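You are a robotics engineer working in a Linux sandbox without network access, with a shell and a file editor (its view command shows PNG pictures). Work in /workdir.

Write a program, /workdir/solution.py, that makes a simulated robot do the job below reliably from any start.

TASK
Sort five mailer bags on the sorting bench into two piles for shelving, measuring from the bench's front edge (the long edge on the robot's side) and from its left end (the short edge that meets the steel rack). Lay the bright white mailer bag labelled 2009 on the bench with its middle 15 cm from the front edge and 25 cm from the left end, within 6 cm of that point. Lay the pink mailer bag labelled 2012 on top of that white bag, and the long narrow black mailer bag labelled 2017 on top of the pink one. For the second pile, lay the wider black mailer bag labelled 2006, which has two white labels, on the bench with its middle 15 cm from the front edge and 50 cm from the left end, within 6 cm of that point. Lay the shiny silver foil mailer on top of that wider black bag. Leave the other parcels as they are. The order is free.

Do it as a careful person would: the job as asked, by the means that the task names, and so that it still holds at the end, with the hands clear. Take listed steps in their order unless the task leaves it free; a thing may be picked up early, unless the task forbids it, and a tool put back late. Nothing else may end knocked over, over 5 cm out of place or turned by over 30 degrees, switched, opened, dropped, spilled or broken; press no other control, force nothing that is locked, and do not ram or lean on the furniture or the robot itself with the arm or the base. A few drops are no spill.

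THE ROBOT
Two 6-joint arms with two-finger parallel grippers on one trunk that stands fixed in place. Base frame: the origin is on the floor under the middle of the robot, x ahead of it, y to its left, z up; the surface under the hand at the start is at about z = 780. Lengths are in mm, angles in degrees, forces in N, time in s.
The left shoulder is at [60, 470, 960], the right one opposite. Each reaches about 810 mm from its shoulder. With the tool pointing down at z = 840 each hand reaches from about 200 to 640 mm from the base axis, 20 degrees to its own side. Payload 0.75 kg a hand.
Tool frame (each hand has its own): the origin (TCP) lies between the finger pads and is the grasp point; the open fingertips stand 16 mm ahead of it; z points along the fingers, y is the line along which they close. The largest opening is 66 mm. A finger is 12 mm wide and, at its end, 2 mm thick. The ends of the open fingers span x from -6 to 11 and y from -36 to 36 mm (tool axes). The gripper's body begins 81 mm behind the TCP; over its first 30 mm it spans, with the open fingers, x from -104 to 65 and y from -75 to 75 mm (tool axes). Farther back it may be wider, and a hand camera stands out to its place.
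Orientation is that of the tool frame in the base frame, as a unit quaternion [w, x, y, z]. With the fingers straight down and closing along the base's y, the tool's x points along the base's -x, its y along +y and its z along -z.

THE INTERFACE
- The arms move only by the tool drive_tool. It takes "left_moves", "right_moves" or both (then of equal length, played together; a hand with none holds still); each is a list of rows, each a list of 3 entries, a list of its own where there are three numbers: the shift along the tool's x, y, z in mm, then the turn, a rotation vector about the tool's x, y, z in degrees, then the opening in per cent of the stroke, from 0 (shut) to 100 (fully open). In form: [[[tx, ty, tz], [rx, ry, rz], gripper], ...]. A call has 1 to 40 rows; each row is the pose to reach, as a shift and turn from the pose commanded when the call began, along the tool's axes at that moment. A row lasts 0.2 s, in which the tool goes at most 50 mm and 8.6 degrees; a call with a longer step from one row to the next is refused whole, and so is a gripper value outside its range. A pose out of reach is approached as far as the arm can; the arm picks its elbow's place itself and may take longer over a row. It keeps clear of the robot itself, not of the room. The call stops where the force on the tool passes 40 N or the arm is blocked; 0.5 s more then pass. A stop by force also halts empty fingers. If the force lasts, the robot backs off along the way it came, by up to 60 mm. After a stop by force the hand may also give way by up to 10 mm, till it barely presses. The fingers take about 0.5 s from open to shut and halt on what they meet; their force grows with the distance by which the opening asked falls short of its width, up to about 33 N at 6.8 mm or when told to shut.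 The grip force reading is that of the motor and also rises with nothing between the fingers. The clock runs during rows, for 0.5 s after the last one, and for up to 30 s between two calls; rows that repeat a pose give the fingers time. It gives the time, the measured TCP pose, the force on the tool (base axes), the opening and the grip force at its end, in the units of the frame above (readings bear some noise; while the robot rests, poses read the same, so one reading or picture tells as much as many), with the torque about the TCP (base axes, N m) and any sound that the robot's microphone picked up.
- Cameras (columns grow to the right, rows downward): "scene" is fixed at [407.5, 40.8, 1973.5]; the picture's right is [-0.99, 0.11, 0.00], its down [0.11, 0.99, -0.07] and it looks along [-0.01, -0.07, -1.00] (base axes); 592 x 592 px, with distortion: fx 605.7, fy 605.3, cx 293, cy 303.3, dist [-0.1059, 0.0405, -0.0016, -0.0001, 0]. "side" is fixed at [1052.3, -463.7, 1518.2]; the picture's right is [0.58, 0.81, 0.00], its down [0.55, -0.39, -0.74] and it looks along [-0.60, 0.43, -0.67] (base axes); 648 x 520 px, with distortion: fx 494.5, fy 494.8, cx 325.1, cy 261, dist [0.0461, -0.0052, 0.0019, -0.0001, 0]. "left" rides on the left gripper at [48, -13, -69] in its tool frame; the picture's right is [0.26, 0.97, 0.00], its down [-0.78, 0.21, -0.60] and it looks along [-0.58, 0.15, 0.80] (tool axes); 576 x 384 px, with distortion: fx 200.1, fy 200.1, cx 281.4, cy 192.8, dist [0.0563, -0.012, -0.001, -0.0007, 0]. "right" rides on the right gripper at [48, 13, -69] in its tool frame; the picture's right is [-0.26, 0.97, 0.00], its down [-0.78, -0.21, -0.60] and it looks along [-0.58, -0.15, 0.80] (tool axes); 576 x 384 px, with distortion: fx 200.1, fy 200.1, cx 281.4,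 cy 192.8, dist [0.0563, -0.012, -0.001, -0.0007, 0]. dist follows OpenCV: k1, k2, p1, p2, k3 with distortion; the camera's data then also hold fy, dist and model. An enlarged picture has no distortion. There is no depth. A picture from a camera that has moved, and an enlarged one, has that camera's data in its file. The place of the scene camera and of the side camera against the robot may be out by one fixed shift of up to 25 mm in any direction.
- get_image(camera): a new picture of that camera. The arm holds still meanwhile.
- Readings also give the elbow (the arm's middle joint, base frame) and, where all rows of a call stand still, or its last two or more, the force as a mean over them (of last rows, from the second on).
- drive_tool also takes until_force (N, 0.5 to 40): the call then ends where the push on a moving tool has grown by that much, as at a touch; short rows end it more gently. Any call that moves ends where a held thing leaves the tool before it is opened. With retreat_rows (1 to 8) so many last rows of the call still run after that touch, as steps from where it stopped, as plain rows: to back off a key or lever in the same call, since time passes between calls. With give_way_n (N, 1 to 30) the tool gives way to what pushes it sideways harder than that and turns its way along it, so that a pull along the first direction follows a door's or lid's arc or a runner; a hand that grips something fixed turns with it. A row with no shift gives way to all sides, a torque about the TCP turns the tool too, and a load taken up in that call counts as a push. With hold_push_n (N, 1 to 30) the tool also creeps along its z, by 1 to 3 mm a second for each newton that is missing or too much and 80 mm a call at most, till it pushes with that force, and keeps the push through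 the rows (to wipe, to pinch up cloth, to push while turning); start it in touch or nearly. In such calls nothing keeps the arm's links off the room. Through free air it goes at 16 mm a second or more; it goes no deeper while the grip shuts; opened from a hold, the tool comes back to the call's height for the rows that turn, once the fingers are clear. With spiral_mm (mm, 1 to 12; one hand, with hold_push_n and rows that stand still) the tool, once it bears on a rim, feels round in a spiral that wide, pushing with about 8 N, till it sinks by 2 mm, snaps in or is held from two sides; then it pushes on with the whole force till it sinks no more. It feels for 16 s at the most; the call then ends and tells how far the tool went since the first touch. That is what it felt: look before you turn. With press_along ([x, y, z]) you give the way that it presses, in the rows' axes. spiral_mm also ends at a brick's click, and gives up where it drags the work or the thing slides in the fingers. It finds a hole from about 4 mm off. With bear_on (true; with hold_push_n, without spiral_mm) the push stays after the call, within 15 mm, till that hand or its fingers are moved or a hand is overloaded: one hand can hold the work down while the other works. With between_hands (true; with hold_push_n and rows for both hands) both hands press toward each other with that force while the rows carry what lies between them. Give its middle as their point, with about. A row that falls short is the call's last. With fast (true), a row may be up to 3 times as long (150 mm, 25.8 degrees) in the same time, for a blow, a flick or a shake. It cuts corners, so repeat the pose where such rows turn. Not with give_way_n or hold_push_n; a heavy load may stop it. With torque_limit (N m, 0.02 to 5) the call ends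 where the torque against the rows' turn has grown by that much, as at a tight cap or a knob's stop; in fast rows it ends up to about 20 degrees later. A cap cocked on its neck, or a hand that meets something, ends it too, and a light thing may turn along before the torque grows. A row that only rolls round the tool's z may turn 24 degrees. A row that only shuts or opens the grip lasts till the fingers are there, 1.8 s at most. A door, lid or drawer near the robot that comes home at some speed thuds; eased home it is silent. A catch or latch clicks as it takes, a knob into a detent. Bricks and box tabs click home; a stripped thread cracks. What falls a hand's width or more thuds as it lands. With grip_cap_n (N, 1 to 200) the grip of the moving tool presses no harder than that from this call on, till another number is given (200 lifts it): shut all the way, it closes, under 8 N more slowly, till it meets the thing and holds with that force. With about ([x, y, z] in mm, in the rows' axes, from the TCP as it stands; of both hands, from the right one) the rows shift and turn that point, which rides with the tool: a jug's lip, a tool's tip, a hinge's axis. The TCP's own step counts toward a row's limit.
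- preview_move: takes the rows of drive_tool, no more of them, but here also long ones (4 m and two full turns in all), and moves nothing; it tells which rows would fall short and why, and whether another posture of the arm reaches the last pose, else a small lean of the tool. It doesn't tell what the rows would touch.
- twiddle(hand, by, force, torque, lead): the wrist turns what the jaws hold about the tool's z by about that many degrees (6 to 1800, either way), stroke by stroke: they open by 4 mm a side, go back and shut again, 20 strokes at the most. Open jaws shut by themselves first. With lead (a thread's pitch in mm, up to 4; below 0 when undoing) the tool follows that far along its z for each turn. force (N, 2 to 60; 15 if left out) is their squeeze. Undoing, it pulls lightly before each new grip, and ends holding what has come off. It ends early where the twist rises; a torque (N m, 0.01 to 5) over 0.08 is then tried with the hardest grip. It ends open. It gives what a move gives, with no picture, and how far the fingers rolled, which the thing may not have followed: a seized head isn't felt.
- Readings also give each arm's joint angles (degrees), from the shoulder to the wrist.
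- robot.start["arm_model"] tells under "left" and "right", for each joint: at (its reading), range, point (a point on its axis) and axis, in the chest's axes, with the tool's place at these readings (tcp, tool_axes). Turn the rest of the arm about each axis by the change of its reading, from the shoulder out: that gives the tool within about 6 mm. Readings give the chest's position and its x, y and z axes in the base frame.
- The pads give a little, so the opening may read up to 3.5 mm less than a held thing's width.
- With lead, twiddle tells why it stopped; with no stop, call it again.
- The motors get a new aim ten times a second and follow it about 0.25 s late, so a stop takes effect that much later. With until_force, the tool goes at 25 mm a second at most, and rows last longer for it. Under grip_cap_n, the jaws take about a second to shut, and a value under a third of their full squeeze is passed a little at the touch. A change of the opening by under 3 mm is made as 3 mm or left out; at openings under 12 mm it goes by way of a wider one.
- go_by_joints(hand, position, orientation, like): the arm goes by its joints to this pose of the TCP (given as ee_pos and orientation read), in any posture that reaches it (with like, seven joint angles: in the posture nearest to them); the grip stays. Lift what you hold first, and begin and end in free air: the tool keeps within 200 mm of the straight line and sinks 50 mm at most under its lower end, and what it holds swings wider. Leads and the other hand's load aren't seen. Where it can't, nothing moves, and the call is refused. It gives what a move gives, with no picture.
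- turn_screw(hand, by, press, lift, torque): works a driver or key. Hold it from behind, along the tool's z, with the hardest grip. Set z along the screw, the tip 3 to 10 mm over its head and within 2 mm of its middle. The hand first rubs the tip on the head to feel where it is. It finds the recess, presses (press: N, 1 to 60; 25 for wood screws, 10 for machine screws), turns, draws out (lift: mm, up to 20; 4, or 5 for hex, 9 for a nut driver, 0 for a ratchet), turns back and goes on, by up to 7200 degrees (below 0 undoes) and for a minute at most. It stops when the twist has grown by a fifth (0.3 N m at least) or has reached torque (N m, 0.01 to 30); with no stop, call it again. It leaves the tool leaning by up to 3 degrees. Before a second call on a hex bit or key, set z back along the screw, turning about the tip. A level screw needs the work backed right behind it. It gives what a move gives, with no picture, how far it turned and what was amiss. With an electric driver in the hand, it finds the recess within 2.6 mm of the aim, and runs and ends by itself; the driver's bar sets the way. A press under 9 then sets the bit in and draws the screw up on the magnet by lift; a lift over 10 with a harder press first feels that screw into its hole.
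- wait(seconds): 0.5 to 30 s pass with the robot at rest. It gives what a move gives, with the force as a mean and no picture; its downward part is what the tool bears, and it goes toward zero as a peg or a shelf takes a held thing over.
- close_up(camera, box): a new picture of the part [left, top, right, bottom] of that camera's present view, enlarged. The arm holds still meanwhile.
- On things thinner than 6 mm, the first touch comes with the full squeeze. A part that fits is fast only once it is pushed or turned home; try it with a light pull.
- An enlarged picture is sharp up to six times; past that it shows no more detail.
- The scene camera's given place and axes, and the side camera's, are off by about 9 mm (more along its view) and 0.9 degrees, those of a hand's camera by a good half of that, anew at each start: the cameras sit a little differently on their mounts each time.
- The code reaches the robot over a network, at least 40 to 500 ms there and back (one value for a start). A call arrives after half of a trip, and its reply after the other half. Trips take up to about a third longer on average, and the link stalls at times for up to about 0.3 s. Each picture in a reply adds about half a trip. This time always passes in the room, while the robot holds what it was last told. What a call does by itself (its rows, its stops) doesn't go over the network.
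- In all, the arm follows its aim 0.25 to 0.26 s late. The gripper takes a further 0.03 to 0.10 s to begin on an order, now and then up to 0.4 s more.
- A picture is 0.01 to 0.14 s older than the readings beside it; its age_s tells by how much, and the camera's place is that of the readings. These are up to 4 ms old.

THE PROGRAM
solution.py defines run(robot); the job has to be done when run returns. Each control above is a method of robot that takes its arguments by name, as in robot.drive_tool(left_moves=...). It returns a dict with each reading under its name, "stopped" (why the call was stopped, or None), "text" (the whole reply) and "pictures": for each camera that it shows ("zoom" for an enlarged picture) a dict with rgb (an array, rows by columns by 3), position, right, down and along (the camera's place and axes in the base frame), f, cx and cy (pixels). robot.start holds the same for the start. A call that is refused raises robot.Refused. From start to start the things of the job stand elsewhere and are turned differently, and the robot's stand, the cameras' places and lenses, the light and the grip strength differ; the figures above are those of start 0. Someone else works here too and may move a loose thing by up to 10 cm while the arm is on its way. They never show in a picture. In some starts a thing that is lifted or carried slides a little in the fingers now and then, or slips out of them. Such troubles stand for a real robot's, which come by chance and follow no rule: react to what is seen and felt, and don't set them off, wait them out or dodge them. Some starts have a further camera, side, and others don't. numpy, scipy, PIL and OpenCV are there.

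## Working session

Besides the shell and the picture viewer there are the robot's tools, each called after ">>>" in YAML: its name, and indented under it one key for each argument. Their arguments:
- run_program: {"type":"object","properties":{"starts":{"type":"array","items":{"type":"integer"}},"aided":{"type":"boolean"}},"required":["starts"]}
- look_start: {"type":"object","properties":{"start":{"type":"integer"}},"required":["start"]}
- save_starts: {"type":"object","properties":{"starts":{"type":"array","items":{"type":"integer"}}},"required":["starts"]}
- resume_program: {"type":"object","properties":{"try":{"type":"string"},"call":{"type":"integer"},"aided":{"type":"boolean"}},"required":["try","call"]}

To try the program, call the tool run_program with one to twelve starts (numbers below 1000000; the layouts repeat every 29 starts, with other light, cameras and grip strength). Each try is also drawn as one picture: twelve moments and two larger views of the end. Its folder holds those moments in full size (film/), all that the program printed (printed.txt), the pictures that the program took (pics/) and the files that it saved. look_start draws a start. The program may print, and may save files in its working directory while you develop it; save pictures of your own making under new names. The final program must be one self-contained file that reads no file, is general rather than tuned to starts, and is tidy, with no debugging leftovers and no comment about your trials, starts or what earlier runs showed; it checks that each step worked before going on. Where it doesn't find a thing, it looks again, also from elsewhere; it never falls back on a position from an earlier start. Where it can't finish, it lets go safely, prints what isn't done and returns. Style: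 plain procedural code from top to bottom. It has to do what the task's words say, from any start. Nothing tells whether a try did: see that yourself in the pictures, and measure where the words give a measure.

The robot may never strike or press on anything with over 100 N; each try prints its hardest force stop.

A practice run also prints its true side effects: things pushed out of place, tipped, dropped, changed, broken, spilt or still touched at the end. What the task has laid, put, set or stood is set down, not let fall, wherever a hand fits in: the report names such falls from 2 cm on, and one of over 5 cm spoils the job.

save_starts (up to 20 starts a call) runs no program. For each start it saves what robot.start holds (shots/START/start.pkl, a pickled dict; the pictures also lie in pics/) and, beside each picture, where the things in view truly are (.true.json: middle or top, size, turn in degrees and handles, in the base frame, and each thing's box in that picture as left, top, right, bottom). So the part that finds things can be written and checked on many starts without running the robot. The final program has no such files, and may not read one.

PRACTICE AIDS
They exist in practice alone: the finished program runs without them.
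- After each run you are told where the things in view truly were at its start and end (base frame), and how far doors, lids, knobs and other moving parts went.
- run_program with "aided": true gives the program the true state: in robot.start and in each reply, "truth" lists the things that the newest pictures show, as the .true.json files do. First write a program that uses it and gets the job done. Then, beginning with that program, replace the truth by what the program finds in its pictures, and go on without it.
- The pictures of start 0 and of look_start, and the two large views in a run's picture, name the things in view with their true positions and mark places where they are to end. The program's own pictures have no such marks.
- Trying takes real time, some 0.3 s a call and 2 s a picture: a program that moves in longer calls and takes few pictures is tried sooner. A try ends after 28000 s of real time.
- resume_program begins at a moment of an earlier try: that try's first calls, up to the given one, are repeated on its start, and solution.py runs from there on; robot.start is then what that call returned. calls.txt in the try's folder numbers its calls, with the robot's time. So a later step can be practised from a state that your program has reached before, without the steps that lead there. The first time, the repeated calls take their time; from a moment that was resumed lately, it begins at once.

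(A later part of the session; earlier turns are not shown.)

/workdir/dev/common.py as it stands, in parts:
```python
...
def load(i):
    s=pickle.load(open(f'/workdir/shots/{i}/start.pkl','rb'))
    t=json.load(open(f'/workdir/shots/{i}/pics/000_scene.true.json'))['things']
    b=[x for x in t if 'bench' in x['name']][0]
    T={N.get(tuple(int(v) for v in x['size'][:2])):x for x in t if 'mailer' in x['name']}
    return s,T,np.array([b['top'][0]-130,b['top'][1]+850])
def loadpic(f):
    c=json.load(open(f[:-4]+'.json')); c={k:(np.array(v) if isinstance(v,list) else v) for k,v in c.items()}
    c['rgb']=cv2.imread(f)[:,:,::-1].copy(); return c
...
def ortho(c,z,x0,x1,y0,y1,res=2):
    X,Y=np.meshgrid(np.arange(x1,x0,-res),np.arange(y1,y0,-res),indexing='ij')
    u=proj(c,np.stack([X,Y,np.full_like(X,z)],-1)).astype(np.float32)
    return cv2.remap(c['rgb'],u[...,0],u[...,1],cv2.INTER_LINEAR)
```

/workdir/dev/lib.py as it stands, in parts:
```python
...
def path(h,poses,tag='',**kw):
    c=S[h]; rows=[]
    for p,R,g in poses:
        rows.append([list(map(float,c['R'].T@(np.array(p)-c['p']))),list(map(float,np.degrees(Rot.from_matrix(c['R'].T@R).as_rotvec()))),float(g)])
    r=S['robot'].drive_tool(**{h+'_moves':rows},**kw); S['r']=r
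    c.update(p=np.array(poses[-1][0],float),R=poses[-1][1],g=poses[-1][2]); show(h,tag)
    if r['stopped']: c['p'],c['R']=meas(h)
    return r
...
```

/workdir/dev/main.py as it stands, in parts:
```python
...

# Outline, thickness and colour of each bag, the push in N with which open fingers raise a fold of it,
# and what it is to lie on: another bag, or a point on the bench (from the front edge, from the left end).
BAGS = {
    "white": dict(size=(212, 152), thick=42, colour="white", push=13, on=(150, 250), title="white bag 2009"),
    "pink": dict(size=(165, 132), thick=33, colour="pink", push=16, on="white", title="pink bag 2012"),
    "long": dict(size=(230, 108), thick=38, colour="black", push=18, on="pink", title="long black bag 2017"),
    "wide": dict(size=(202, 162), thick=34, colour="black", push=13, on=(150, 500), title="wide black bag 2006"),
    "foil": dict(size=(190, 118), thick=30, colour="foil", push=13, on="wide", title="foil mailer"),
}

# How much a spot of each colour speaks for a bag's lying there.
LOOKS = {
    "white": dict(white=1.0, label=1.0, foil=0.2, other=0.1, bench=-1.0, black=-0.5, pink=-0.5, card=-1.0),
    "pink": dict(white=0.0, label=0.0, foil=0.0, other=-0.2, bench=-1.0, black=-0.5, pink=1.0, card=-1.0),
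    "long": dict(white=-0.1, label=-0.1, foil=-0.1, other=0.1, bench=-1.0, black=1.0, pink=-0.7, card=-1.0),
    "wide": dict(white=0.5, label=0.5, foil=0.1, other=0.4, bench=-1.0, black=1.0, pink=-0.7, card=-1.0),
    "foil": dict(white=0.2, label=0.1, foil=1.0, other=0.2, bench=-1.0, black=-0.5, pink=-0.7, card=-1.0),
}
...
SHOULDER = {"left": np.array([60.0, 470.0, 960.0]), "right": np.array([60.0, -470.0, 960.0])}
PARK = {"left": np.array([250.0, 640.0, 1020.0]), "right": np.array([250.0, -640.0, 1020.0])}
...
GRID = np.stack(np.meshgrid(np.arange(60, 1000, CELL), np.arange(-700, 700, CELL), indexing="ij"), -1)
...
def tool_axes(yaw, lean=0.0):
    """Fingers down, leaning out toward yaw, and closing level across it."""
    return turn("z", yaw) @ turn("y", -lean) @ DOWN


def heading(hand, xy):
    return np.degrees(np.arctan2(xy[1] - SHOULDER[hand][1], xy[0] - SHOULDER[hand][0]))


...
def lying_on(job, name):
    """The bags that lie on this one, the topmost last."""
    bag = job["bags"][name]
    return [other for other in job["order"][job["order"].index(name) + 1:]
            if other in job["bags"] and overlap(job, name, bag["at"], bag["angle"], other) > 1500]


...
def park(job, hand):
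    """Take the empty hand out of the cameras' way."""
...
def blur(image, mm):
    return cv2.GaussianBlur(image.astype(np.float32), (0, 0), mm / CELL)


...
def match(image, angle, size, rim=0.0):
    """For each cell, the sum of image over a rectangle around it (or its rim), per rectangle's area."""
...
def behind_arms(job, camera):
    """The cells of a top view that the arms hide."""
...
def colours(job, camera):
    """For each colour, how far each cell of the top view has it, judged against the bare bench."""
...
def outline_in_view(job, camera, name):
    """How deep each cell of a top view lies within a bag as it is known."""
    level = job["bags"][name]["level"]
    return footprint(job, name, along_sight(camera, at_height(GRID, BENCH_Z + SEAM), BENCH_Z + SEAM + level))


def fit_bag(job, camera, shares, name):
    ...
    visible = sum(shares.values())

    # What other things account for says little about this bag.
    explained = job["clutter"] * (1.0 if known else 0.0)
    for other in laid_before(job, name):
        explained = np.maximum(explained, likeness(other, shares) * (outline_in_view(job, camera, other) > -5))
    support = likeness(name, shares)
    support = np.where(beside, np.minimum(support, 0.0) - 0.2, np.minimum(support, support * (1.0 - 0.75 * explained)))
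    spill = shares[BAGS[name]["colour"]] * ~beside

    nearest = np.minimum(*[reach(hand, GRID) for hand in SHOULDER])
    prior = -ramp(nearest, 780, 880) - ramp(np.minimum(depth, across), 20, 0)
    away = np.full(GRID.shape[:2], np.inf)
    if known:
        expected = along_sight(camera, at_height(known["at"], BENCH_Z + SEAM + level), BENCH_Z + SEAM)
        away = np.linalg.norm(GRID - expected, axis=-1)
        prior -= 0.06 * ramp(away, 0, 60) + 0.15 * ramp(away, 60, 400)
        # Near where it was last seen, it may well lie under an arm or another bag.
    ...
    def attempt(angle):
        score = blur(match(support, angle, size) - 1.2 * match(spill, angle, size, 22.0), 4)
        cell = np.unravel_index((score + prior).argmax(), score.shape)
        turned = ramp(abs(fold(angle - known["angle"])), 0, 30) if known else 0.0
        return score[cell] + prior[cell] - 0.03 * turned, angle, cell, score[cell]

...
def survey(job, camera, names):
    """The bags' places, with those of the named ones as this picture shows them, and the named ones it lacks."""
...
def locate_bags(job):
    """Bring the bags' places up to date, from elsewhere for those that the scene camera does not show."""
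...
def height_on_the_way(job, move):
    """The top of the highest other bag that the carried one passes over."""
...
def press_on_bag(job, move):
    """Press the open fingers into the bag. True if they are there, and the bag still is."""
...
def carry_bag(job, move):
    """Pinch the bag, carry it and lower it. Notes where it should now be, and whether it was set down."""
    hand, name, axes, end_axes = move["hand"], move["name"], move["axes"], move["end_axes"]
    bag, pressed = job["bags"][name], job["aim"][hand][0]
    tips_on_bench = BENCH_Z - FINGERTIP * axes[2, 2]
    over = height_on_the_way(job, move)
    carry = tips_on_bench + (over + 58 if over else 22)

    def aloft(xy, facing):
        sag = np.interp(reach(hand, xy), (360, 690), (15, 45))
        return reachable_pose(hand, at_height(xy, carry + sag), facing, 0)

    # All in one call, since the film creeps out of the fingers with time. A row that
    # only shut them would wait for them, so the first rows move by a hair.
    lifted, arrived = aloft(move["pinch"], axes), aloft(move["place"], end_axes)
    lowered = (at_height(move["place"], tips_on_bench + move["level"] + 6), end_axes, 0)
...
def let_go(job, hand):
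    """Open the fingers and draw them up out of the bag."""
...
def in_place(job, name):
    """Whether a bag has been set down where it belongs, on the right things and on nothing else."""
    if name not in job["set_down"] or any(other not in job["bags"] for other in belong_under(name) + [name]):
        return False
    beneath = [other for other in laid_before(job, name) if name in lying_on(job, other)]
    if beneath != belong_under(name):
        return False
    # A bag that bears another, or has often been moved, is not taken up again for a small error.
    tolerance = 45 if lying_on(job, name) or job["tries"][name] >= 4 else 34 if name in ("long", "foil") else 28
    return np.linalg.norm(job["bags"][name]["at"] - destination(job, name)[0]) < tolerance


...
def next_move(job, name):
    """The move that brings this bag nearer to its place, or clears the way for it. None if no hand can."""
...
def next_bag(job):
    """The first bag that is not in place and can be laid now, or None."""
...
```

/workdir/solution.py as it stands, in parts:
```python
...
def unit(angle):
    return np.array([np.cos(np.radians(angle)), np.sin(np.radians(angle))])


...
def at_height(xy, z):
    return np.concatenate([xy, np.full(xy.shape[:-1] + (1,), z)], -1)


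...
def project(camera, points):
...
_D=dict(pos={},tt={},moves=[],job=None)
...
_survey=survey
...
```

```bash
cd /workdir && cat dev/wrap.py; cat dev/mk2.sh; ls dev; ls runs | tail -30; cat dev/replay.py
```

```text
# ======== dev wrapper ========
import json as _json, time as _time
_NAMES={(174,230):'white',(160,187):'pink',(235,117):'long',(176,217):'wide',(200,120):'foil'}
_D=dict(pos={},tt={},moves=[],job=None)
def _log(**k):
    open('log.jsonl','a').write(_json.dumps(k,default=lambda o:sorted(o) if isinstance(o,set) else np.round(np.asarray(o,float),2).tolist())+'\n')
def _track(r):
    if 'truth' not in r: return
    from scipy.optimize import linear_sum_assignment as lsa
    ts=[t for t in r['truth'] if 'mailer' in t['name']]
    for t in r['truth']:
        if 'bench' in t['name'] and 'top' in t: _D['c0']=np.array([t['top'][0]-130,t['top'][1]+850])
    rest=[]; got=set()
    for t in ts:
        n=_NAMES.get(tuple(int(v) for v in t['size'][:2])) if 'size' in t else None
        if n: _D['pos'][n]=np.array(t['centre'],float); _D['tt'][n]=t; got.add(n)
        elif 'size' not in t: rest.append(t)
    names=[n for n in BAGS if n not in got and n in _D['pos']]
    if rest and names:
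        C=np.array([[np.linalg.norm(np.array(t['centre'])-_D['pos'][n])*0.01*(0.1 if n==_D.get('cur') else 1)+(1000 if ('foil' in t['name'])!=(n=='foil') else 0) for t in rest] for n in names])
        if len(rest)==len(names):
            for n,t in zip(names,rest): _D['pos'][n]=np.array(t['centre'],float); _D['tt'][n]=t
        else:
            for i,j in zip(*lsa(C)):
                if C[i,j]<900: _D['pos'][names[i]]=np.array(rest[j]['centre'],float); _D['tt'][names[i]]=rest[j]
class _Spy:
    def __init__(s,r): s.r=r; s.start=r.start; s.Refused=r.Refused; s.n=0
    def __getattr__(s,k):
        f=getattr(s.r,k)
        def g(**kw):
            s.n+=1
            try: o=f(**kw)
            except s.Refused as e:
                _log(ev='refused',n=s.n,k=k,why=str(e)); _D['moves'].append('REF'); raise
            _track(o); _D['t']=o.get('time',_D.get('t'))
            if k=='drive_tool':
                h='left' if 'left_moves' in kw else 'right'; rows=kw[h+'_moves']
                _log(ev='drive',n=s.n,t=o['time'],h=h,rows=len(rows),g=rows[-1][2],p=o[h+'_ee_pos'],F=o[h+'_contact_force'],op=o[h+'_opening'],j=o[h+'_joint angles'],stop=o['stopped'],
                     bag=_D['tt'].get(_D.get('cur')),text=[l for l in o['text'].split('\n') if not l.startswith(('left_','right_','chest','time'))][:6])
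            if k=='get_image' and _D.get('spoil'): _D['spoil'](kw['camera'],o['pictures'][kw['camera']],s.n)
            return o
        return g
_take=take_picture
def take_picture(job,name):
    c=_take(job,name); c['name']=name; _D['npic']=_D.get('npic',0)+1; c['k']=_D['npic']; return c
_survey=survey
def survey(job,camera,names):
    _D['job']=job; b,d=_survey(job,camera,names)
    _log(ev='survey',n=job['robot'].n,t=_D.get('t'),cam=camera['name'],k=camera['k'],campos=camera['position'],args=[names if len(names)<5 else None],doubt=d,before=job['bags'],bags=b,order=job['order'],corner=job['corner'],angle=job['angle'],shift=job['shift'],true=_D['pos'],c0=_D.get('c0'),
         aim={h:[job['reading'][h+'_ee_pos'],job['reading'][h+'_orientation'],job['reading'][h+'_elbow']] for h in SHOULDER})
    return b,d
_fb=find_bench
def find_bench(camera):
    o=_fb(camera); _log(ev='bench',cam=camera['name'],corner=o[0],angle=o[1],q=o[2],c0=_D.get('c0')); return o
_press=press_on_bag
def press_on_bag(job,move):
    _D['cur']=move['name']; _log(ev='plan',hand=move['hand'],name=move['name'],goal=move['goal'],level=move['level'],plan=move)
    ok=_press(job,move); _D['moves'].append(move['name'][:2]+move['hand'][0].upper()+('' if ok else '?')); return ok
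_drive=drive
def drive(job,hand,poses):
    t=_drive(job,hand,poses)
    if t: _log(ev='trouble',why=t); _D['moves'].append('!' if 'left the tool' in t else 'F' if 'force' in t else t[:12])
    return t
_lg=let_go
def let_go(job,hand):
    _lg(job,hand); _log(ev='moved')
_fo=fingertip_offset
def fingertip_offset(job,hand,spot):
    o=_fo(job,hand,spot); _log(ev='cal',hand=hand,spot=spot,offset=o)
    if o is None: _D['moves'].append('nocal')
    return o
_run=run
def run(robot):
    _track(robot.start); t0=_time.time()
    _run(_Spy(robot))
    o=' '.join(_D['moves'])+f" | real {_time.time()-t0:.0f}"
    if 'c0' in _D and len(_D['pos'])==5:
        P=_D['pos']; c0=_D['c0']
        for n,b in BAGS.items():
            g=P[b['on']][:2] if b['on'] in BAGS else c0+[b['on'][0],-b['on'][1]]
            o+=f" {n[:2]} {np.linalg.norm(P[n][:2]-g):.0f}/z{P[n][2]-780:.0f}"
    print(o)
#!/bin/bash
cat /workdir/dev/main.py /workdir/dev/wrap.py "$@" > /workdir/solution.py
an.py
an2.py
an3.py
common.py
corners.pkl
e1.py
e2.py
e3.py
e4.py
e5.py
exp1.py
exp2.py
exp3.py
lg.py
lib.py
m.png
m0.png
m1.png
m2.png
m3.png
main.py
main_016.py
main_017.py
main_old.py
mk.sh
mk2.sh
mv.py
rel.py
rel2.py
rep5.py
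replay.py
sheet.png
sheet.py
sheet2.py
tp.py
tv.py
v1.py
wrap.py
x1.py
x2.py
z.png
019_start24
019_start3
019_start4
019_start5
019_start6
019_start8
020_start0
020_start14
020_start19
020_start20
020_start21
020_start24
020_start26
020_start3
020_start4
020_start5
020_start6
020_start8
021_start133
021_start18
021_start19
021_start20
021_start21
021_start22
021_start24
021_start26
021_start3
021_start6
021_start7
021_start8
# replay the surveys of old-format runs (010) with the new code
import sys,json,glob,time; sys.path.insert(0,'/workdir/dev')
from common import *
import main as M
R=lambda v:','.join(f'{x:.0f}' for x in v)
d=sys.argv[1]; mx=int(sys.argv[2]) if len(sys.argv)>2 else 99
E=[json.loads(l) for l in open(d+'/log.jsonl')]
pics=sorted(glob.glob(d+'/pics/*_scene.png'))[1:]
S=[(i,e) for i,e in enumerate(E) if e['ev']=='survey']
job=dict(bags={},order=list(M.BAGS),clutter=np.zeros(M.GRID.shape[:2],bool)); last=0; k=0
for (i,e),f in zip(S,pics):
    if e['args'] and e['args'][0]: continue
    k+=1
    if k>mx: break
    pl=[x for x in E[last:i] if x['ev']=='plan' and x['plan']]; mv=[x for x in E[last:i] if x['ev']=='drive' and x['g']==0]; last=i
    if pl and mv:
        p=pl[-1]; n=p['name']; job['order']=[x for x in job['order'] if x!=n]+[n]
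        if mv[-1]['stop']: job['bags'][n]=dict(job['bags'][n],at=np.array(mv[-1]['p'][:2]),level=M.bearing_height(job,n,np.array(mv[-1]['p'][:2])))
        else: job['bags'][n]=dict(at=np.array(p['goal']),level=p['level'],angle=job['bags'][n]['angle']+p['plan']['spin'])
    c=loadpic(f); c['position']=c['position']+np.array(e['shift'].get('scene',[0,0,0]))
    job['corner']=np.array(e['corner']); job['angle']=e['angle']
    job['reading']={h+s:e['aim'][h][j] for h in M.SHOULDER for j,s in enumerate(['_ee_pos','_orientation','_elbow'])}
    c['hidden']=M.behind_arms(job,c); t0=time.time()
    job['bags'],lack=M.survey(job,c,list(M.BAGS))
    job["clutter"] = M.blur(1.0 - M.colours(job, c)["bench"], 6) > 0.6
    for n in job["bags"]: job["clutter"] &= M.outline_in_view(job, c, n) < -12
    o=f"{e['n']:3d} "
    for n,v in job['bags'].items():
        t=e['true'][n]; o+=f"{n[:2]}{'?' if n in lack else ''} e{R(v['at']-t[:2])} a{v['angle']:.0f} l{v['level']:.0f}/{t[2]-796:.0f} s{v.get('shown',0):.1f}|"
    print(o,f'{time.time()-t0:.1f}',flush=True)
```

```bash
cd /workdir && cat dev/common.py; ls runs/021_start8 runs/021_start8/pics | head -80; python3 dev/lg.py runs/021_start8 0 400 s | cut -c1-220
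```

```text
import pickle, numpy as np, cv2, json, sys
np.set_printoptions(precision=1,suppress=True,linewidth=200)
N={(174,230):'white',(160,187):'pink',(235,117):'long',(176,217):'wide',(200,120):'foil'}
def load(i):
    s=pickle.load(open(f'/workdir/shots/{i}/start.pkl','rb'))
    t=json.load(open(f'/workdir/shots/{i}/pics/000_scene.true.json'))['things']
    b=[x for x in t if 'bench' in x['name']][0]
    T={N.get(tuple(int(v) for v in x['size'][:2])):x for x in t if 'mailer' in x['name']}
    return s,T,np.array([b['top'][0]-130,b['top'][1]+850])
def loadpic(f):
    c=json.load(open(f[:-4]+'.json')); c={k:(np.array(v) if isinstance(v,list) else v) for k,v in c.items()}
    c['rgb']=cv2.imread(f)[:,:,::-1].copy(); return c
def proj(c,P):
    d=np.array(P,float)-c['position']; x=d@c['right']/(d@c['along']); y=d@c['down']/(d@c['along'])
    if 'dist' in c:
        k1,k2,p1,p2,k3=c['dist'];r2=x*x+y*y;k=1+k1*r2+k2*r2*r2+k3*r2**3
        x,y=x*k+2*p1*x*y+p2*(r2+2*x*x),y*k+p1*(r2+2*y*y)+2*p2*x*y
    return np.stack([c['f']*x+c['cx'],c.get('fy',c['f'])*y+c['cy']],-1)
def ortho(c,z,x0,x1,y0,y1,res=2):
    X,Y=np.meshgrid(np.arange(x1,x0,-res),np.arange(y1,y0,-res),indexing='ij')
    u=proj(c,np.stack([X,Y,np.full_like(X,z)],-1)).astype(np.float32)
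    return cv2.remap(c['rgb'],u[...,0],u[...,1],cv2.INTER_LINEAR)
runs/021_start8:
calls.txt
film
film.png
log.jsonl
pics
printed.txt
solution.py

runs/021_start8/pics:
000_left.json
000_left.png
000_right.json
000_right.png
000_scene.json
000_scene.png
000_side.json
000_side.png
006_scene.json
006_scene.png
007_scene.json
007_scene.png
011_zoom.json
011_zoom.png
013_zoom.json
013_zoom.png
020_zoom.json
020_zoom.png
022_zoom.json
022_zoom.png
026_scene.json
026_scene.png
027_scene.json
027_scene.png
031_scene.json
031_scene.png
045_scene.json
045_scene.png
051_scene.json
051_scene.png
065_scene.json
065_scene.png
070_scene.json
070_scene.png
083_scene.json
083_scene.png
088_scene.json
088_scene.png
101_scene.json
101_scene.png
105_scene.json
105_scene.png
117_scene.json
117_scene.png
120_scene.json
120_scene.png
132_scene.json
132_scene.png
135_scene.json
135_scene.png
147_scene.json
147_scene.png
6 t8 wh 597,308 a-2 l0 e5,-1 z27 0.00/1.0|pi 636,59 a18 l0 e5,1 z20 0.00/1.0|lo 642,-136 a18 l0 e-1,-7 z25 0.00/1.0|wi 390,-304 a-94 l0 e-1,-4 z23 0.00/1.0|fo 603,-298 a-2 l0 e2,-8 z19 0.00/1.0|
cal left [429.0, 71.0] [6.14, 4.36]
cal right [426.0, -70.0] [-5.87, 1.38]
22 t41 wh 597,311 a-2 l0 e5,2 z27 0.00/1.0|pi 636,62 a18 l0 e5,4 z20 0.00/1.0|lo 642,-133 a18 l0 e-1,-4 z25 0.00/1.0|wi 390,-301 a-94 l0 e-1,-1 z23 0.00/1.0|fo 603,-295 a-2 l0 e2,-5 z19 0.00/1.0|
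25 t52 wh 600,311 a-2 l0 e6,5 z19 0.00/0.2|
36 t73 wh 393,140 a-6 l0 e4,3 z17 0.00/1.0|pi 636,62 a18 l0 e5,4 z20 0.00/1.0|lo 642,-133 a18 l0 e-1,-4 z25 0.00/1.0|wi 390,-301 a-94 l0 e-1,-1 z23 0.00/1.0|fo 603,-295 a-2 l0 e2,-5 z19 0.00/1.0|
41 t87 pi 636,62 a18 l0 e2,4 z16 0.00/0.4|
52 t110 wh 393,143 a-6 l0 e5,6 z16 0.00/0.2|pi 403,142 a-6 l42 e2,-7 z57 0.00/1.0|lo 642,-133 a18 l0 e-1,-4 z25 0.00/1.0|wi 390,-301 a-94 l0 e-1,-1 z23 0.00/1.0|fo 603,-295 a-2 l0 e2,-5 z19 0.00/1.0|
56 t123 lo 642,-133 a18 l0 e-8,-6 z23 0.00/0.1|
67 t145 wh 393,143 a-6 l0 e5,6 z16 0.00/0.2|pi 403,142 a-6 l42 e2,-7 z57 0.00/1.0|lo 405,-16 a6 l0 e-4,-1 z17 0.00/1.0|wi 390,-301 a-94 l0 e-1,-1 z23 0.00/1.0|fo 603,-295 a-2 l0 e2,-5 z19 0.00/1.0|
71 t157 lo 405,-16 a2 l0 e-7,7 z18 0.00/0.1|
82 t178 wh 393,143 a-6 l0 e5,6 z16 0.00/0.1|pi 409,168 a-6 l42 e3,-46 z32 0.00/0.3|lo 406,131 a-6 l75 e5,-8 z64 0.00/1.0|wi 390,-301 a-94 l0 e-1,-1 z23 0.00/1.0|fo 603,-295 a-2 l0 e2,-5 z19 0.00/1.0|
85 t188 lo 406,131 a-6 l75 e5,-7 z63 0.00/0.1|
96 t209 wh 393,143 a-6 l0 e4,6 z16 0.00/0.3|pi 409,174 a-6 l42 e8,-44 z28 0.00/0.1|lo 406,165 a-6 l75 e7,-5 z68 0.00/1.0|wi 390,-301 a-94 l0 e-1,-1 z23 0.00/1.0|fo 603,-295 a-2 l0 e2,-5 z19 0.00/1.0|
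99 t220 wi 387,-304 a86 l0 e-5,-4 z19 0.00/0.0|
110 t242 wh 390,146 a-6 l0 e1,9 z16 0.00/0.3|pi 409,174 a-6 l42 e8,-44 z28 0.00/0.1|lo 406,165 a-6 l75 e7,-5 z68 0.00/1.0|wi 393,-103 a-82 l0 e-1,1 z15 0.00/1.0|fo 603,-295 a-2 l0 e2,-5 z19 0.00/1.0|
113 t252 fo 612,-298 a-2 l0 e7,-8 z19 0.00/0.0|
124 t277 wh 390,146 a-6 l0 e1,9 z16 0.00/0.3|pi 409,174 a-6 l42 e8,-44 z28 0.00/0.1|lo 406,165 a-6 l75 e7,-5 z68 0.00/1.0|wi 393,-103 a-82 l0 e0,3 z15 0.00/0.2|fo 393,-103 a82 l34 e3,-2 z51 0.00/1.0|
```

```bash
cd /workdir && cat > dev/crop.py <<'E'
import sys; sys.path.insert(0,'/workdir/dev')
from common import *
d=sys.argv[1]; x0,x1,y0,y1=[float(v) for v in sys.argv[2].split(',')]
ims=[]
for k in sys.argv[3:]:
    c=loadpic(f'{d}/pics/{int(k):03d}_scene.png'); ims.append(ortho(c,830,x0,x1,y0,y1,1.0))
rows=[np.hstack(ims[i:i+2]+[np.zeros_like(ims[0])]*(2-len(ims[i:i+2]))) for i in range(0,len(ims),2)]
cv2.imwrite('/workdir/dev/z.png',np.vstack(rows)[:,:,::-1])
E
python3 dev/crop.py runs/021_start8 240,560,-120,400 83 101 117 147; python3 dev/lg.py runs/021_start8 68 96 d | cut -c1-200
```

```text
     68 t153.7 l rows22 g100 p384,16,915 F-17,23,-3 op65.9 j0,91,60 bag 409,-15,797 
     69 t155.9 l rows7 g100 p396,-4,800 F-16,23,11 op65.3 j0,78,60 bag 410,-19,798 
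     70 t157.1 l rows2 g100 p398,-7,800 F-16,22,21 op65.9 j0,77,60 bag 412,-22,798 
     72 t164.9 l rows21 g0 p395,155,879 F-6,5,-6 op1.3 j0,69,36 bag 406,143,850 
     73 t166.1 l rows1 g60 p395,155,879 F-5,4,-6 op39.4 j0,69,36 bag 402,140,845 
     74 t167.5 l rows3 g60 p394,157,899 F-1,0,-10 op39.4 j0,73,36 bag 401,139,844 
     75 t168.7 l rows1 g100 p394,156,901 F6,-6,-6 op65.9 j0,73,36 bag 401,139,844 
     76 t169.9 l rows2 g100 p394,156,918 F-0,0,-10 op65.9 j0,76,36 bag 401,139,844 
     77 t171.2 l rows1 g45 p393,156,920 F-1,2,-9 op30.1 j0,76,37 bag 401,139,844 
     78 t172.4 l rows1 g100 p394,156,921 F6,-6,-5 op65.9 j0,76,37 bag 401,139,844 
     79 t173.8 l rows3 g100 p397,153,959 F-1,1,-8 op65.9 j0,83,37 bag 401,139,844 
     80 t177.0 l rows12 g100 p248,636,1014 F-8,-8,-8 op65.9 j-0,81,0 bag 401,139,844 
     83 t186.1 l rows18 g100 p407,134,953 F3,-2,7 op65.9 j0,81,40 bag 401,139,844 
     84 t188.1 l rows6 g100 p406,132,864 F4,-2,8 op65.9 j0,66,40 bag 401,138,843 
     86 t195.9 l rows16 g0 p404,171,882 F-10,6,-5 op0.6 j0,68,36 bag 404,172,852 
     87 t197.1 l rows1 g60 p404,171,882 F-8,7,-5 op39.7 j0,68,36 bag 401,170,848 
     88 t198.5 l rows3 g60 p405,171,899 F-1,0,-9 op39.7 j0,73,36 bag 399,170,848 
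     89 t199.7 l rows1 g100 p405,171,902 F2,-2,-7 op65.9 j0,73,36 bag 399,170,848 
     90 t200.9 l rows2 g100 p406,170,920 F-1,1,-9 op65.9 j0,76,36 bag 399,170,848 
     91 t202.1 l rows1 g45 p405,171,921 F-2,2,-9 op29.8 j0,77,36 bag 399,170,848 
     92 t203.3 l rows1 g100 p405,170,922 F7,-7,-4 op65.9 j0,76,36 bag 399,170,848 
     93 t204.7 l rows3 g100 p407,170,960 F-1,0,-9 op65.9 j0,83,36 bag 399,170,848 
     94 t207.9 l rows12 g100 p248,636,1016 F-8,-8,-7 op65.9 j0,82,0 bag 399,170,848 
```

View /workdir/dev/z.png

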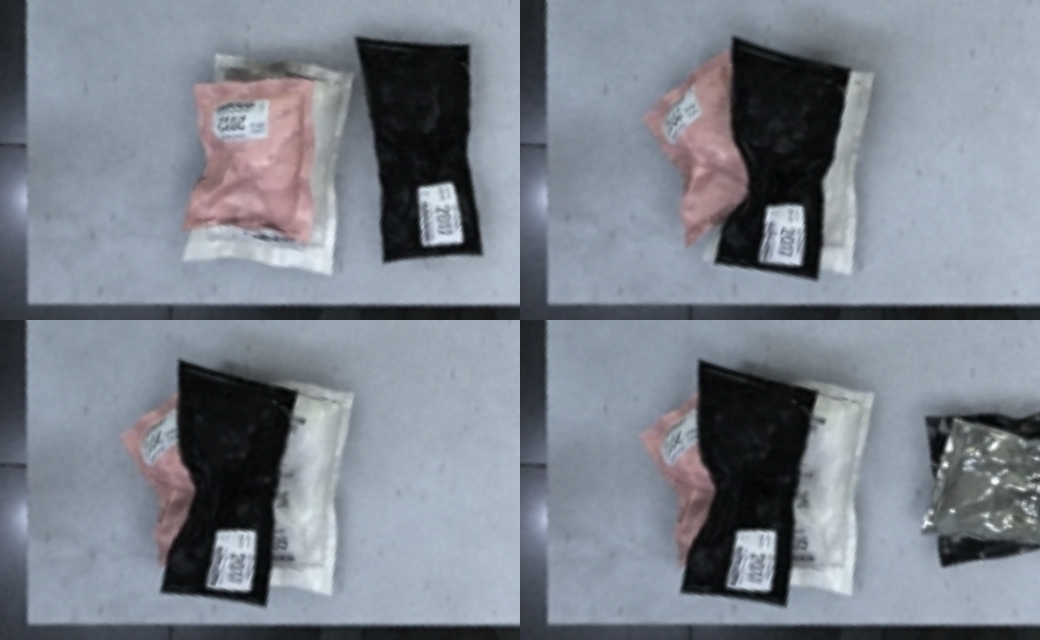

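```bash
cd /workdir && cat > dev/rp.py <<'E'
# replay logged surveys with a module; prints errors of covered bags
import sys,json,glob,time,importlib,pickle; sys.path.insert(0,'/workdir/dev')
from common import *
from multiprocessing import Pool
cv2.setNumThreads(1)
M=importlib.import_module(sys.argv[1])
def one(d):
    E=[json.loads(l) for l in open(d+'/log.jsonl')]
    pics=[f for f in sorted(glob.glob(d+'/pics/*.png')) if 'zoom' not in f and '/000_' not in f]
    S=[e for e in E if e['ev']=='survey' and e['cam']=='scene' and not e['args'][0]]
    clutter=np.zeros(M.GRID.shape[:2],bool); out=[]
    cv=lambda B:{n:dict(b,at=np.array(b['at'])) for n,b in B.items()}
    for i,e in enumerate(S):
        job=dict(bags=cv(e['before']),order=e['order'],clutter=clutter,corner=np.array(e['corner']),angle=e['angle'])
        job['reading']={h+s:e['aim'][h][j] for h in M.SHOULDER for j,s in enumerate(['_ee_pos','_orientation','_elbow'])}
        c=loadpic(pics[e['k']-1]); c['position']=np.array(e['campos']); c['hidden']=M.behind_arms(job,c)
        after=dict(job,bags=cv(e['bags']))
        cov=[n for n in after['bags'] if M.lying_on(after,n)]
        if (cov or ALL) and i>=1:
            b,lack=M.survey(job,c,list(M.BAGS))
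            for n in b:
                if n in e['true']:
                    t=np.array(e['true'][n]); out.append(dict(d=d[5:],pic=pics[e['k']-1][-13:-10],n=n,cov=n in cov,err=b[n]['at']-t[:2],old=after['bags'][n]['at']-t[:2] if n in after['bags'] else np.full(2,np.nan),lack=n in lack,shown=b[n].get('shown'),z=t[2]-780))
        clutter=M.blur(1.0-M.colours(after,c)['bench'],6)>0.6
        for n in after['bags']: clutter&=M.outline_in_view(after,c,n)<-12
    return out
ALL=len(sys.argv)>3
if __name__=='__main__':
    ds=sorted(d for g in sys.argv[2].split(',') for d in glob.glob('runs/'+g))
    with Pool(2) as p: R=sum(p.map(one,ds,1),[])
    pickle.dump(R,open(f'dev/rp_{sys.argv[1]}.pkl','wb'))
    for cov in (True,False):
        for n in M.BAGS:
            r=[x for x in R if x['n']==n and x['cov']==cov]
            if r:
                e=np.array([np.linalg.norm(x['err']) for x in r]); o=np.array([np.linalg.norm(x['old']) for x in r])
                print(cov,n,len(r),'new',np.percentile(e,[50,90,99,100]),'old',np.nanpercentile(o,[50,90,99,100]),'lack',sum(x['lack'] for x in r))
    for x in R:
        if max(np.linalg.norm(x['err']),np.linalg.norm(x['old']))>24: print(x['d'],x['pic'],x['n'],x['cov'],x['err'],x['old'],x['lack'],round(x['shown'],2),round(x['z']))
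E
time python3 dev/rp.py main '021_*,020_*'
```

```text
True white 64 new [ 9.5 15.  23.3 23.3] old [ 9.5 15.  23.3 23.3] lack 0
True pink 38 new [10.1 28.  45.7 46.1] old [10.1 28.  45.7 46.1] lack 0
True wide 13 new [10.8 13.4 21.7 22.8] old [10.8 13.4 21.7 22.8] lack 0
False pink 26 new [ 9.  16.1 16.7 16.7] old [ 9.  16.1 16.7 16.7] lack 0
False long 64 new [ 9.4 19.  27.1 28.2] old [ 9.4 19.  27.1 28.2] lack 0
False wide 51 new [10.4 15.8 21.5 21.5] old [10.4 15.8 21.5 21.5] lack 0
False foil 64 new [11.4 19.7 20.  20. ] old [11.4 19.7 20.  20. ] lack 0
021_start7 064 long False [13. 25.] [13. 25.] False 1.0 25
021_start7 082 long False [13. 23.] [13. 23.] False 1.0 17
021_start8 101 pink True [  2.7 -46. ] [  2.7 -46. ] False 0.27 32
021_start8 117 pink True [  7.7 -44.3] [  7.7 -44.3] False 0.1 28
021_start8 132 pink True [  7.7 -44.3] [  7.7 -44.3] False 0.1 28
021_start8 147 pink True [  7.7 -44.3] [  7.7 -44.3] False 0.1 28
real	1m30.713s
user	2m53.053s
sys	0m3.211s
```

```bash
cd /workdir && cp dev/main.py dev/main_021.py && python3 - <<'E'
s=open('dev/main.py').read()
s=s.replace('''    spill = shares[BAGS[name]["colour"]] * ~beside
''','''    # Its own colour just outside the outline speaks against it, above all where nothing else has that colour.
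    spill = shares[BAGS[name]["colour"]] * ~beside * (5.0 if name == "pink" else 1.2)
''').replace('- 1.2 * match(spill, angle, size, 22.0)','- match(spill, angle, size, 22.0)')
open('dev/main.py','w').write(s)
E
time python3 dev/rp.py main '021_*,020_*,019_*'
```

```text
True white 64 new [ 9.5 15.  23.3 23.3] old [ 9.5 15.  23.3 23.3] lack 0
True pink 38 new [10.1 22.2 27.  27. ] old [10.1 28.  45.7 46.1] lack 0
True wide 13 new [10.8 13.4 21.7 22.8] old [10.8 13.4 21.7 22.8] lack 0
False pink 26 new [ 9.  16.4 18.3 18.9] old [ 9.  16.1 16.7 16.7] lack 0
False long 64 new [ 9.4 19.  27.1 28.2] old [ 9.4 19.  27.1 28.2] lack 0
False wide 51 new [10.4 15.8 21.5 21.5] old [10.4 15.8 21.5 21.5] lack 0
False foil 64 new [11.4 19.7 20.  20. ] old [11.4 19.7 20.  20. ] lack 0
021_start7 064 long False [13. 25.] [13. 25.] False 1.0 25
021_start7 082 long False [13. 23.] [13. 23.] False 1.0 17
021_start8 101 pink True [ 11.3 -22.9] [  2.7 -46. ] False 0.45 32
021_start8 117 pink True [  1.9 -26.9] [  7.7 -44.3] False 0.18 28
021_start8 132 pink True [  1.9 -26.9] [  7.7 -44.3] False 0.18 28
021_start8 147 pink True [  1.9 -26.9] [  7.7 -44.3] False 0.18 28
real	1m30.432s
user	2m49.371s
sys	0m2.422s
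```

```bash
cd /workdir && python3 - <<'E'
s=open('dev/main.py').read()
old=s[s.index('# Outline, thickness and colour'):s.index('# How much a spot')]
new='''# Outline, thickness and colour of each bag, the push in N with which open fingers raise a fold of it,
# what it is to lie on (another bag, or a point on the bench: from the front edge, from the left end)
# and how near to the middle of that.
BAGS = {
    "white": dict(title="white bag 2009", size=(212, 152), thick=42, colour="white", push=13,
                  on=(150, 250), near=28),
    "pink": dict(title="pink bag 2012", size=(165, 132), thick=33, colour="pink", push=16,
                 on="white", near=28),
    "long": dict(title="long black bag 2017", size=(230, 108), thick=38, colour="black", push=18,
                 on="pink", near=34),
    "wide": dict(title="wide black bag 2006", size=(202, 162), thick=34, colour="black", push=13,
                 on=(150, 500), near=28),
    "foil": dict(title="foil mailer", size=(190, 118), thick=30, colour="foil", push=13,
                 on="wide", near=34),
}

'''
s=s.replace(old,new)
s=s.replace('''    tolerance = 45 if lying_on(job, name) or job["tries"][name] >= 4 else 34 if name in ("long", "foil") else 28
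''','''    tolerance = BAGS[name]["near"] + (12 if lying_on(job, name) or job["tries"][name] >= 4 else 0)
''')
s=s.replace('''    over = height_on_the_way(job, move)
    carry = tips_on_bench + (over + 58 if over else 22)
''','''    # The bag stays just over the bench, unless its drooping ends have to clear another one.
    over = height_on_the_way(job, move)
    carry = tips_on_bench + (over + 25 + 0.22 * BAGS[name]["size"][0] if over else 22)
''')
open('dev/main.py','w').write(s)
import json
E=[json.loads(l) for l in open('runs/021_start8/log.jsonl')]
e=[x for x in E if x['ev']=='survey' and x['n']==82][0]
print({k:e[k] for k in ('before','order','corner','angle','shift')})
E
sed -n 76,86p runs/021_start8/calls.txt | cut -c1-150
python3 - <<'E'
import pickle,numpy as np,json,glob
R=pickle.load(open('/workdir/dev/rp_main.pkl','rb'))
T={}
for d in set(x['d'] for x in R):
    S=[json.loads(l) for l in open(f'/workdir/runs/{d}/log.jsonl')]
    S=[e for e in S if e['ev']=='survey'][-1]; T[d]=S['true']
o=[]
for d in sorted(T):
    last=max(x['pic'] for x in R if x['d']==d); r={x['n']:x['err']+np.array(T[d][x['n']][:2]) for x in R if x['d']==d and x['pic']==last}
    if len(r)==5: o.append((d,round(np.linalg.norm(r['pink']-r['white'])),round(np.linalg.norm(np.array(T[d]['pink'][:2])-T[d]['white'][:2]))))
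print(o)
E
```

```text
{'before': {'white': {'at': [393.0, 143.0], 'level': 0.0, 'angle': -6.0, 'shown': 0.2236375540234185}, 'pink': {'at': [402.91, 141.97], 'level': 42.0, 'angle': -6.0, 'shown': 1.000000000125922}, 'long': {'at': [402.91, 141.97], 'level': 75.0, 'angle': -6.0, 'shown': 1.0}, 'wide': {'at': [390.0, -301.0], 'level': 0.0, 'angle': -94.0, 'shown': 1.0000000002099705}, 'foil': {'at': [603.0, -295.0], 'level': 0.0, 'angle': -2.0, 'shown': 0.9999999999806145}}, 'order': ['wide', 'foil', 'white', 'pink', 'long'], 'corner': [240.0, 398.0], 'angle': 0.0, 'shift': [0.13, 2.87, 0.0]}
76 169.9 s drive_tool
77 171.2 s drive_tool
78 172.4 s drive_tool
79 173.8 s drive_tool
80 177.0 s drive_tool
81 178.1 s go_by_joints
82 178.4 s get_image
83 186.1 s drive_tool
84 188.1 s drive_tool
85 188.4 s get_image
86 195.9 s drive_tool
[('021_start133', 14, 13), ('021_start18', 11, 16), ('021_start19', 8, 11), ('021_start20', 4, 14), ('021_start21', 17, 8), ('021_start22', 9, 12), ('021_start24', 8, 9), ('021_start26', 11, 15), ('021_start3', 7, 11), ('021_start6', 13, 17), ('021_start7', 13, 20), ('021_start8', 47, 82)]
```

```bash
cd /workdir && cat > dev/res8.py <<'E'

def _run(robot):
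    B={'white': {'at': [393.0, 143.0], 'level': 0.0, 'angle': -6.0}, 'pink': {'at': [402.91, 141.97], 'level': 42.0, 'angle': -6.0}, 'long': {'at': [402.91, 141.97], 'level': 75.0, 'angle': -6.0}, 'wide': {'at': [390.0, -301.0], 'level': 0.0, 'angle': -94.0}, 'foil': {'at': [603.0, -295.0], 'level': 0.0, 'angle': -2.0}}
    job = dict(robot=robot, reading=robot.start, aim={}, shift=np.array([0.13, 2.87, 0.0]), doubted=False,
               bags={n:dict(b,at=np.array(b['at']),shown=1.0) for n,b in B.items()}, clutter=np.zeros(GRID.shape[:2], bool),
               order=['wide', 'foil', 'white', 'pink', 'long'], corner=np.array([240.,398.]), angle=0.0,
               set_down={'white','pink','long'}, tries=dict(white=1,pink=1,long=2,wide=0,foil=0))
    for hand in SHOULDER:
        job["aim"][hand] = (PARK[hand], tool_axes(heading(hand, PARK[hand])), 100)
    locate_bags(job)
    while name := next_bag(job):
        job["tries"][name] += 1
        move = next_move(job, name)
        if move:
            if press_on_bag(job, move):
                carry_bag(job, move)
            let_go(job, move["hand"])
            park(job, move["hand"])
        locate_bags(job)
    print([n for n in BAGS if not in_place(job,n)])
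E
dev/mk2.sh dev/res8.py
```

```text
(no output)
```

>>> resume_program:
  try: "021_start8"
  call: 81
  aided: true

```text
start 8: the program ran to its end; ended at 349 s after 73 calls; force stops 0; side effects: none; picture: runs/022_start8/film.png
truly, at the start (base frame, mm): mailer bag middle [592.0, 309.0, 807.0], turned 99.0 degrees; sorting bench front top [365.0, -450.0, 780.0], turned -90.0 degrees; mailer bag middle [631.0, 58.0, 800.0], turned -87.0 degrees; mailer bag middle [643.0, -129.0, 805.0], turned -164.0 degrees; mailer bag middle [391.0, -300.0, 803.0], turned -178.0 degrees; foil mailer middle [601.0, -290.0, 799.0], turned 0.0 degrees; parcel box middle [600.0, -475.0, 815.0], turned -84.0 degrees; parcel box middle [740.0, 680.0, 1179.0], turned -92.0 degrees
truly, at the end (base frame, mm): mailer bag middle [388.0, 137.0, 795.0]; sorting bench front top [365.0, -450.0, 780.0], turned -90.0 degrees; mailer bag middle [391.0, 165.0, 832.0]; mailer bag middle [393.0, 159.0, 866.0]; mailer bag middle [375.0, -110.0, 795.0]; foil mailer middle [370.0, -112.0, 832.0]; parcel box middle [610.0, -615.0, 810.0], turned -94.0 degrees; parcel box middle [600.0, -475.0, 815.0], turned -84.0 degrees
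truly, parts that move: flat kitchen scale tare button slides from 0 (shut) to 2 (open) mm: -0 at the start, -0 to -0 on the way, -0 at the end
[]
loL ! piL loL wiR foR | real 572
```

```bash
cd /workdir && python3 dev/lg.py runs/022_start8 0 400 s | cut -c1-220; python3 dev/mv.py 'runs/022_*' | cut -c1-200
```

```text
runs/022_start8
  long L lv62>0 ln18 rel  12 sp -84 press z 74 F 11  | dt8.8 op 0.0 z177 F  0 STOP 23/32 slip 
  pink L lv33>42 ln 0 rel   2 sp -28 press z 49 F 10  | dt7.7 op 2.2 z 71 F -2 
  long L lv0>75 ln 0 rel  -0 sp  52 press z 18 F 15  | dt8.4 op11.5 z101 F -5 
  wide R lv0>0 ln 0 rel   1 sp   4 press z 27 F 17  off 1,1      mv  0 | dt7.3 op 2.2 z 29 F  3 bag 1,-2,-11 | end -15,-8 z15
  foil R lv0>34 ln 0 rel  -0 sp  96 press z 20 F 14  off -3,-4    mv  4 | dt9.3 op 8.0 z 56 F -4 bag -0,-2,-4 | end -5,-3 z52Traceback (most recent call last):
  File "/workdir/dev/lg.py", line 11, in <module>
    o=f"{n} t{e['t']:.0f} "
             ^^^^^^^^^^^^
TypeError: unsupported format string passed to NoneType.__format__
```

View /workdir/runs/022_start8/film.png

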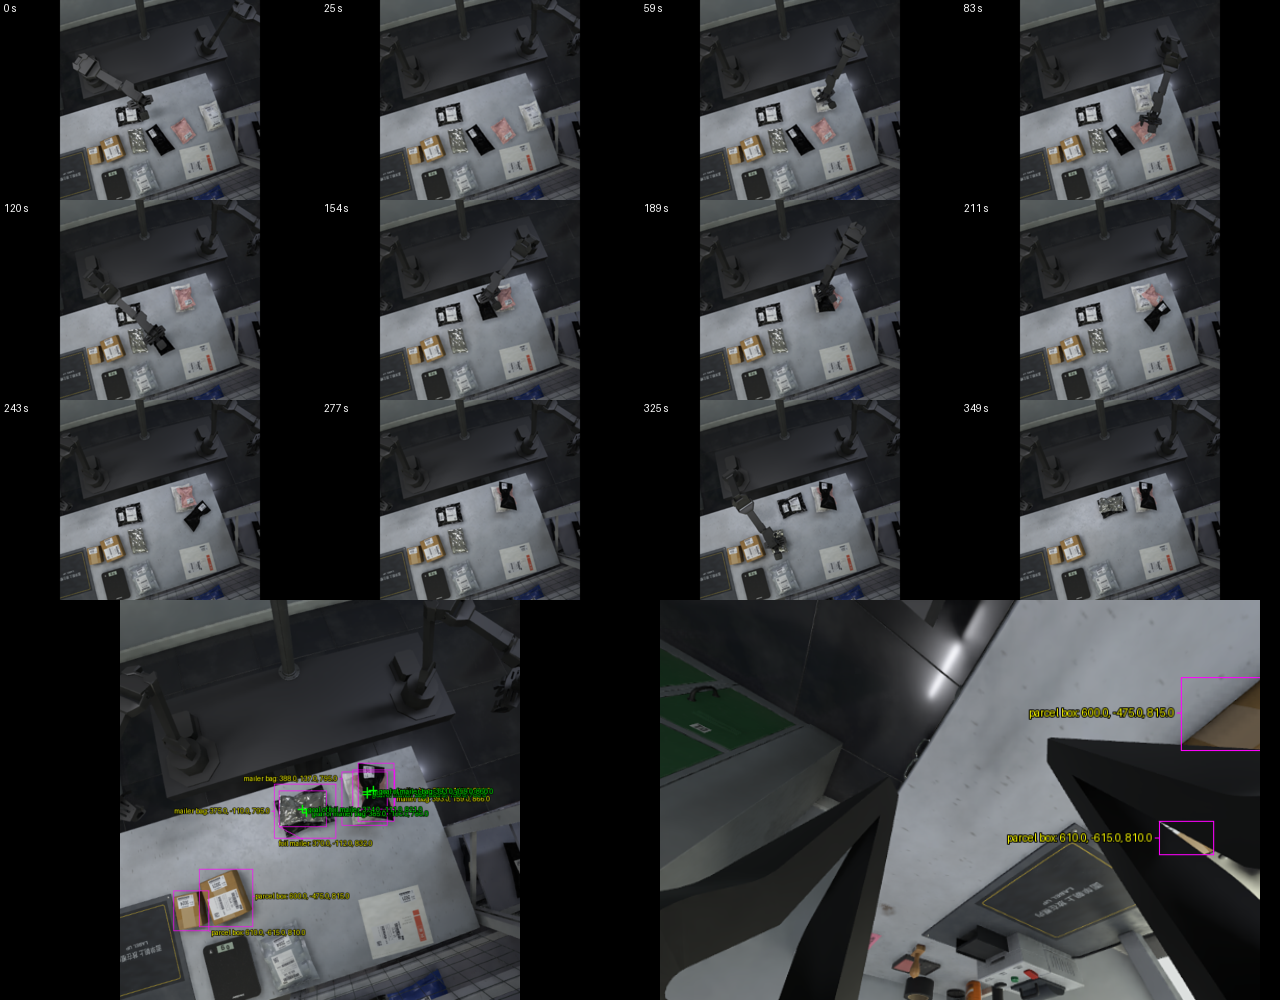

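```bash
cd /workdir && python3 - <<'E'
import sys; sys.path.insert(0,'dev')
from common import *
for i in range(0,29):
    s,T,c=load(i); print(i,'side' in s['pictures'],s['left_ee_pos'][0],c,end=' | ')
E
sed -i "s/t{e\['t'\]:.0f}/t{e['t'] or 0:.0f}/" dev/lg.py
```

```text
0 True 342.6 [235. 400.] | 1 True 377.8 [235. 300.] | 2 True 311.3 [185. 450.] | 3 True 338.0 [235. 400.] | 4 True 338.4 [235. 400.] | 5 True 343.4 [235. 400.] | 6 True 340.7 [235. 400.] | 7 True 312.7 [185. 450.] | 8 True 338.0 [235. 400.] | 9 True 341.5 [235. 400.] | 10 True 334.3 [235. 400.] | 11 True 338.5 [235. 400.] | 12 True 413.6 [235. 400.] | 13 True 418.0 [235. 400.] | 14 True 366.6 [185. 450.] | 15 True 338.6 [235. 400.] | 16 True 338.9 [185. 400.] | 17 True 335.7 [235. 400.] | 18 True 314.7 [185. 450.] | 19 True 329.8 [235. 400.] | 20 True 326.4 [235. 400.] | 21 True 340.1 [235. 400.] | 22 True 419.0 [235. 400.] | 23 True 340.1 [235. 400.] | 24 True 301.0 [185. 450.] | 25 True 340.4 [235. 400.] | 26 True 334.8 [235. 400.] | 27 True 339.2 [235. 400.] | 28 True 309.4 [235. 450.] | 
```

```bash
cd /workdir && cat > dev/spoil.py <<'E'

_MODES={342.6:('pink',1),377.8:('long',0),311.3:('white',1),338.4:('foil',0),343.4:('wide',1),341.5:('end',1),334.3:('end',0),413.6:('white',0),418.0:('wide',0),366.6:('foil',1),338.9:('pink',0),335.7:('long',1)}
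def _mode(job): return _MODES[min(_MODES,key=lambda k:abs(k-job['robot'].start['left_ee_pos'][0]))]
_sc=spare_cameras
def spare_cameras(job): return [c for c in _sc(job) if c!='side' or _mode(job)[1]]
_take2=take_picture
def take_picture(job,name):
    c=_take2(job,name); what=_mode(job)[0]
    if name!='scene': _D['moves'].append('<'+name+'>'); return c
    if 'poly' not in _D:
        if what=='end':
            P=_D['c0']+np.array([[-60,-90],[-60,200],[800,200],[800,-90.]])
            _D['poly']=project(c,at_height(P,780.0))
        elif 'corner' in job:
            b=_survey(job,c,list(BAGS))[0][what]; s=np.array(BAGS[what]['size'])/2+22
            P=np.array([b['at']+i*s[0]*unit(b['angle'])+j*s[1]*unit(b['angle']+90) for i,j in((1,1),(1,-1),(-1,-1),(-1,1))])
            _D['poly']=project(c,at_height(P,796.0)); _D['p0']=_D['pos'][what].copy()
        else: return c
        _D['moves'].append('['+what+']')
    if what=='end' and _D.get('inbench') or what!='end' and np.linalg.norm(_D['pos'][what][:2]-_D['p0'][:2])<110:
        rgb=np.ascontiguousarray(c['rgb']).copy(); ref=project(c,at_height(_D['c0']+np.array([[x,y] for x in (30,60,300) for y in range(-600,-50,40)],float),780.0)).astype(int)
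        col=np.median(rgb[ref[:,1].clip(0,rgb.shape[0]-1),ref[:,0].clip(0,rgb.shape[1]-1)],0)
        cv2.fillConvexPoly(rgb,_D['poly'].astype(np.int32),col.tolist()); c['rgb']=rgb
    return c
_lb=locate_bench
def locate_bench(job):
    _D['inbench']=True; o=_lb(job); _D['inbench']=False; return o
E
dev/mk2.sh dev/spoil.py && python3 -c "import ast;ast.parse(open('solution.py').read())"
```

```text
(no output)
```

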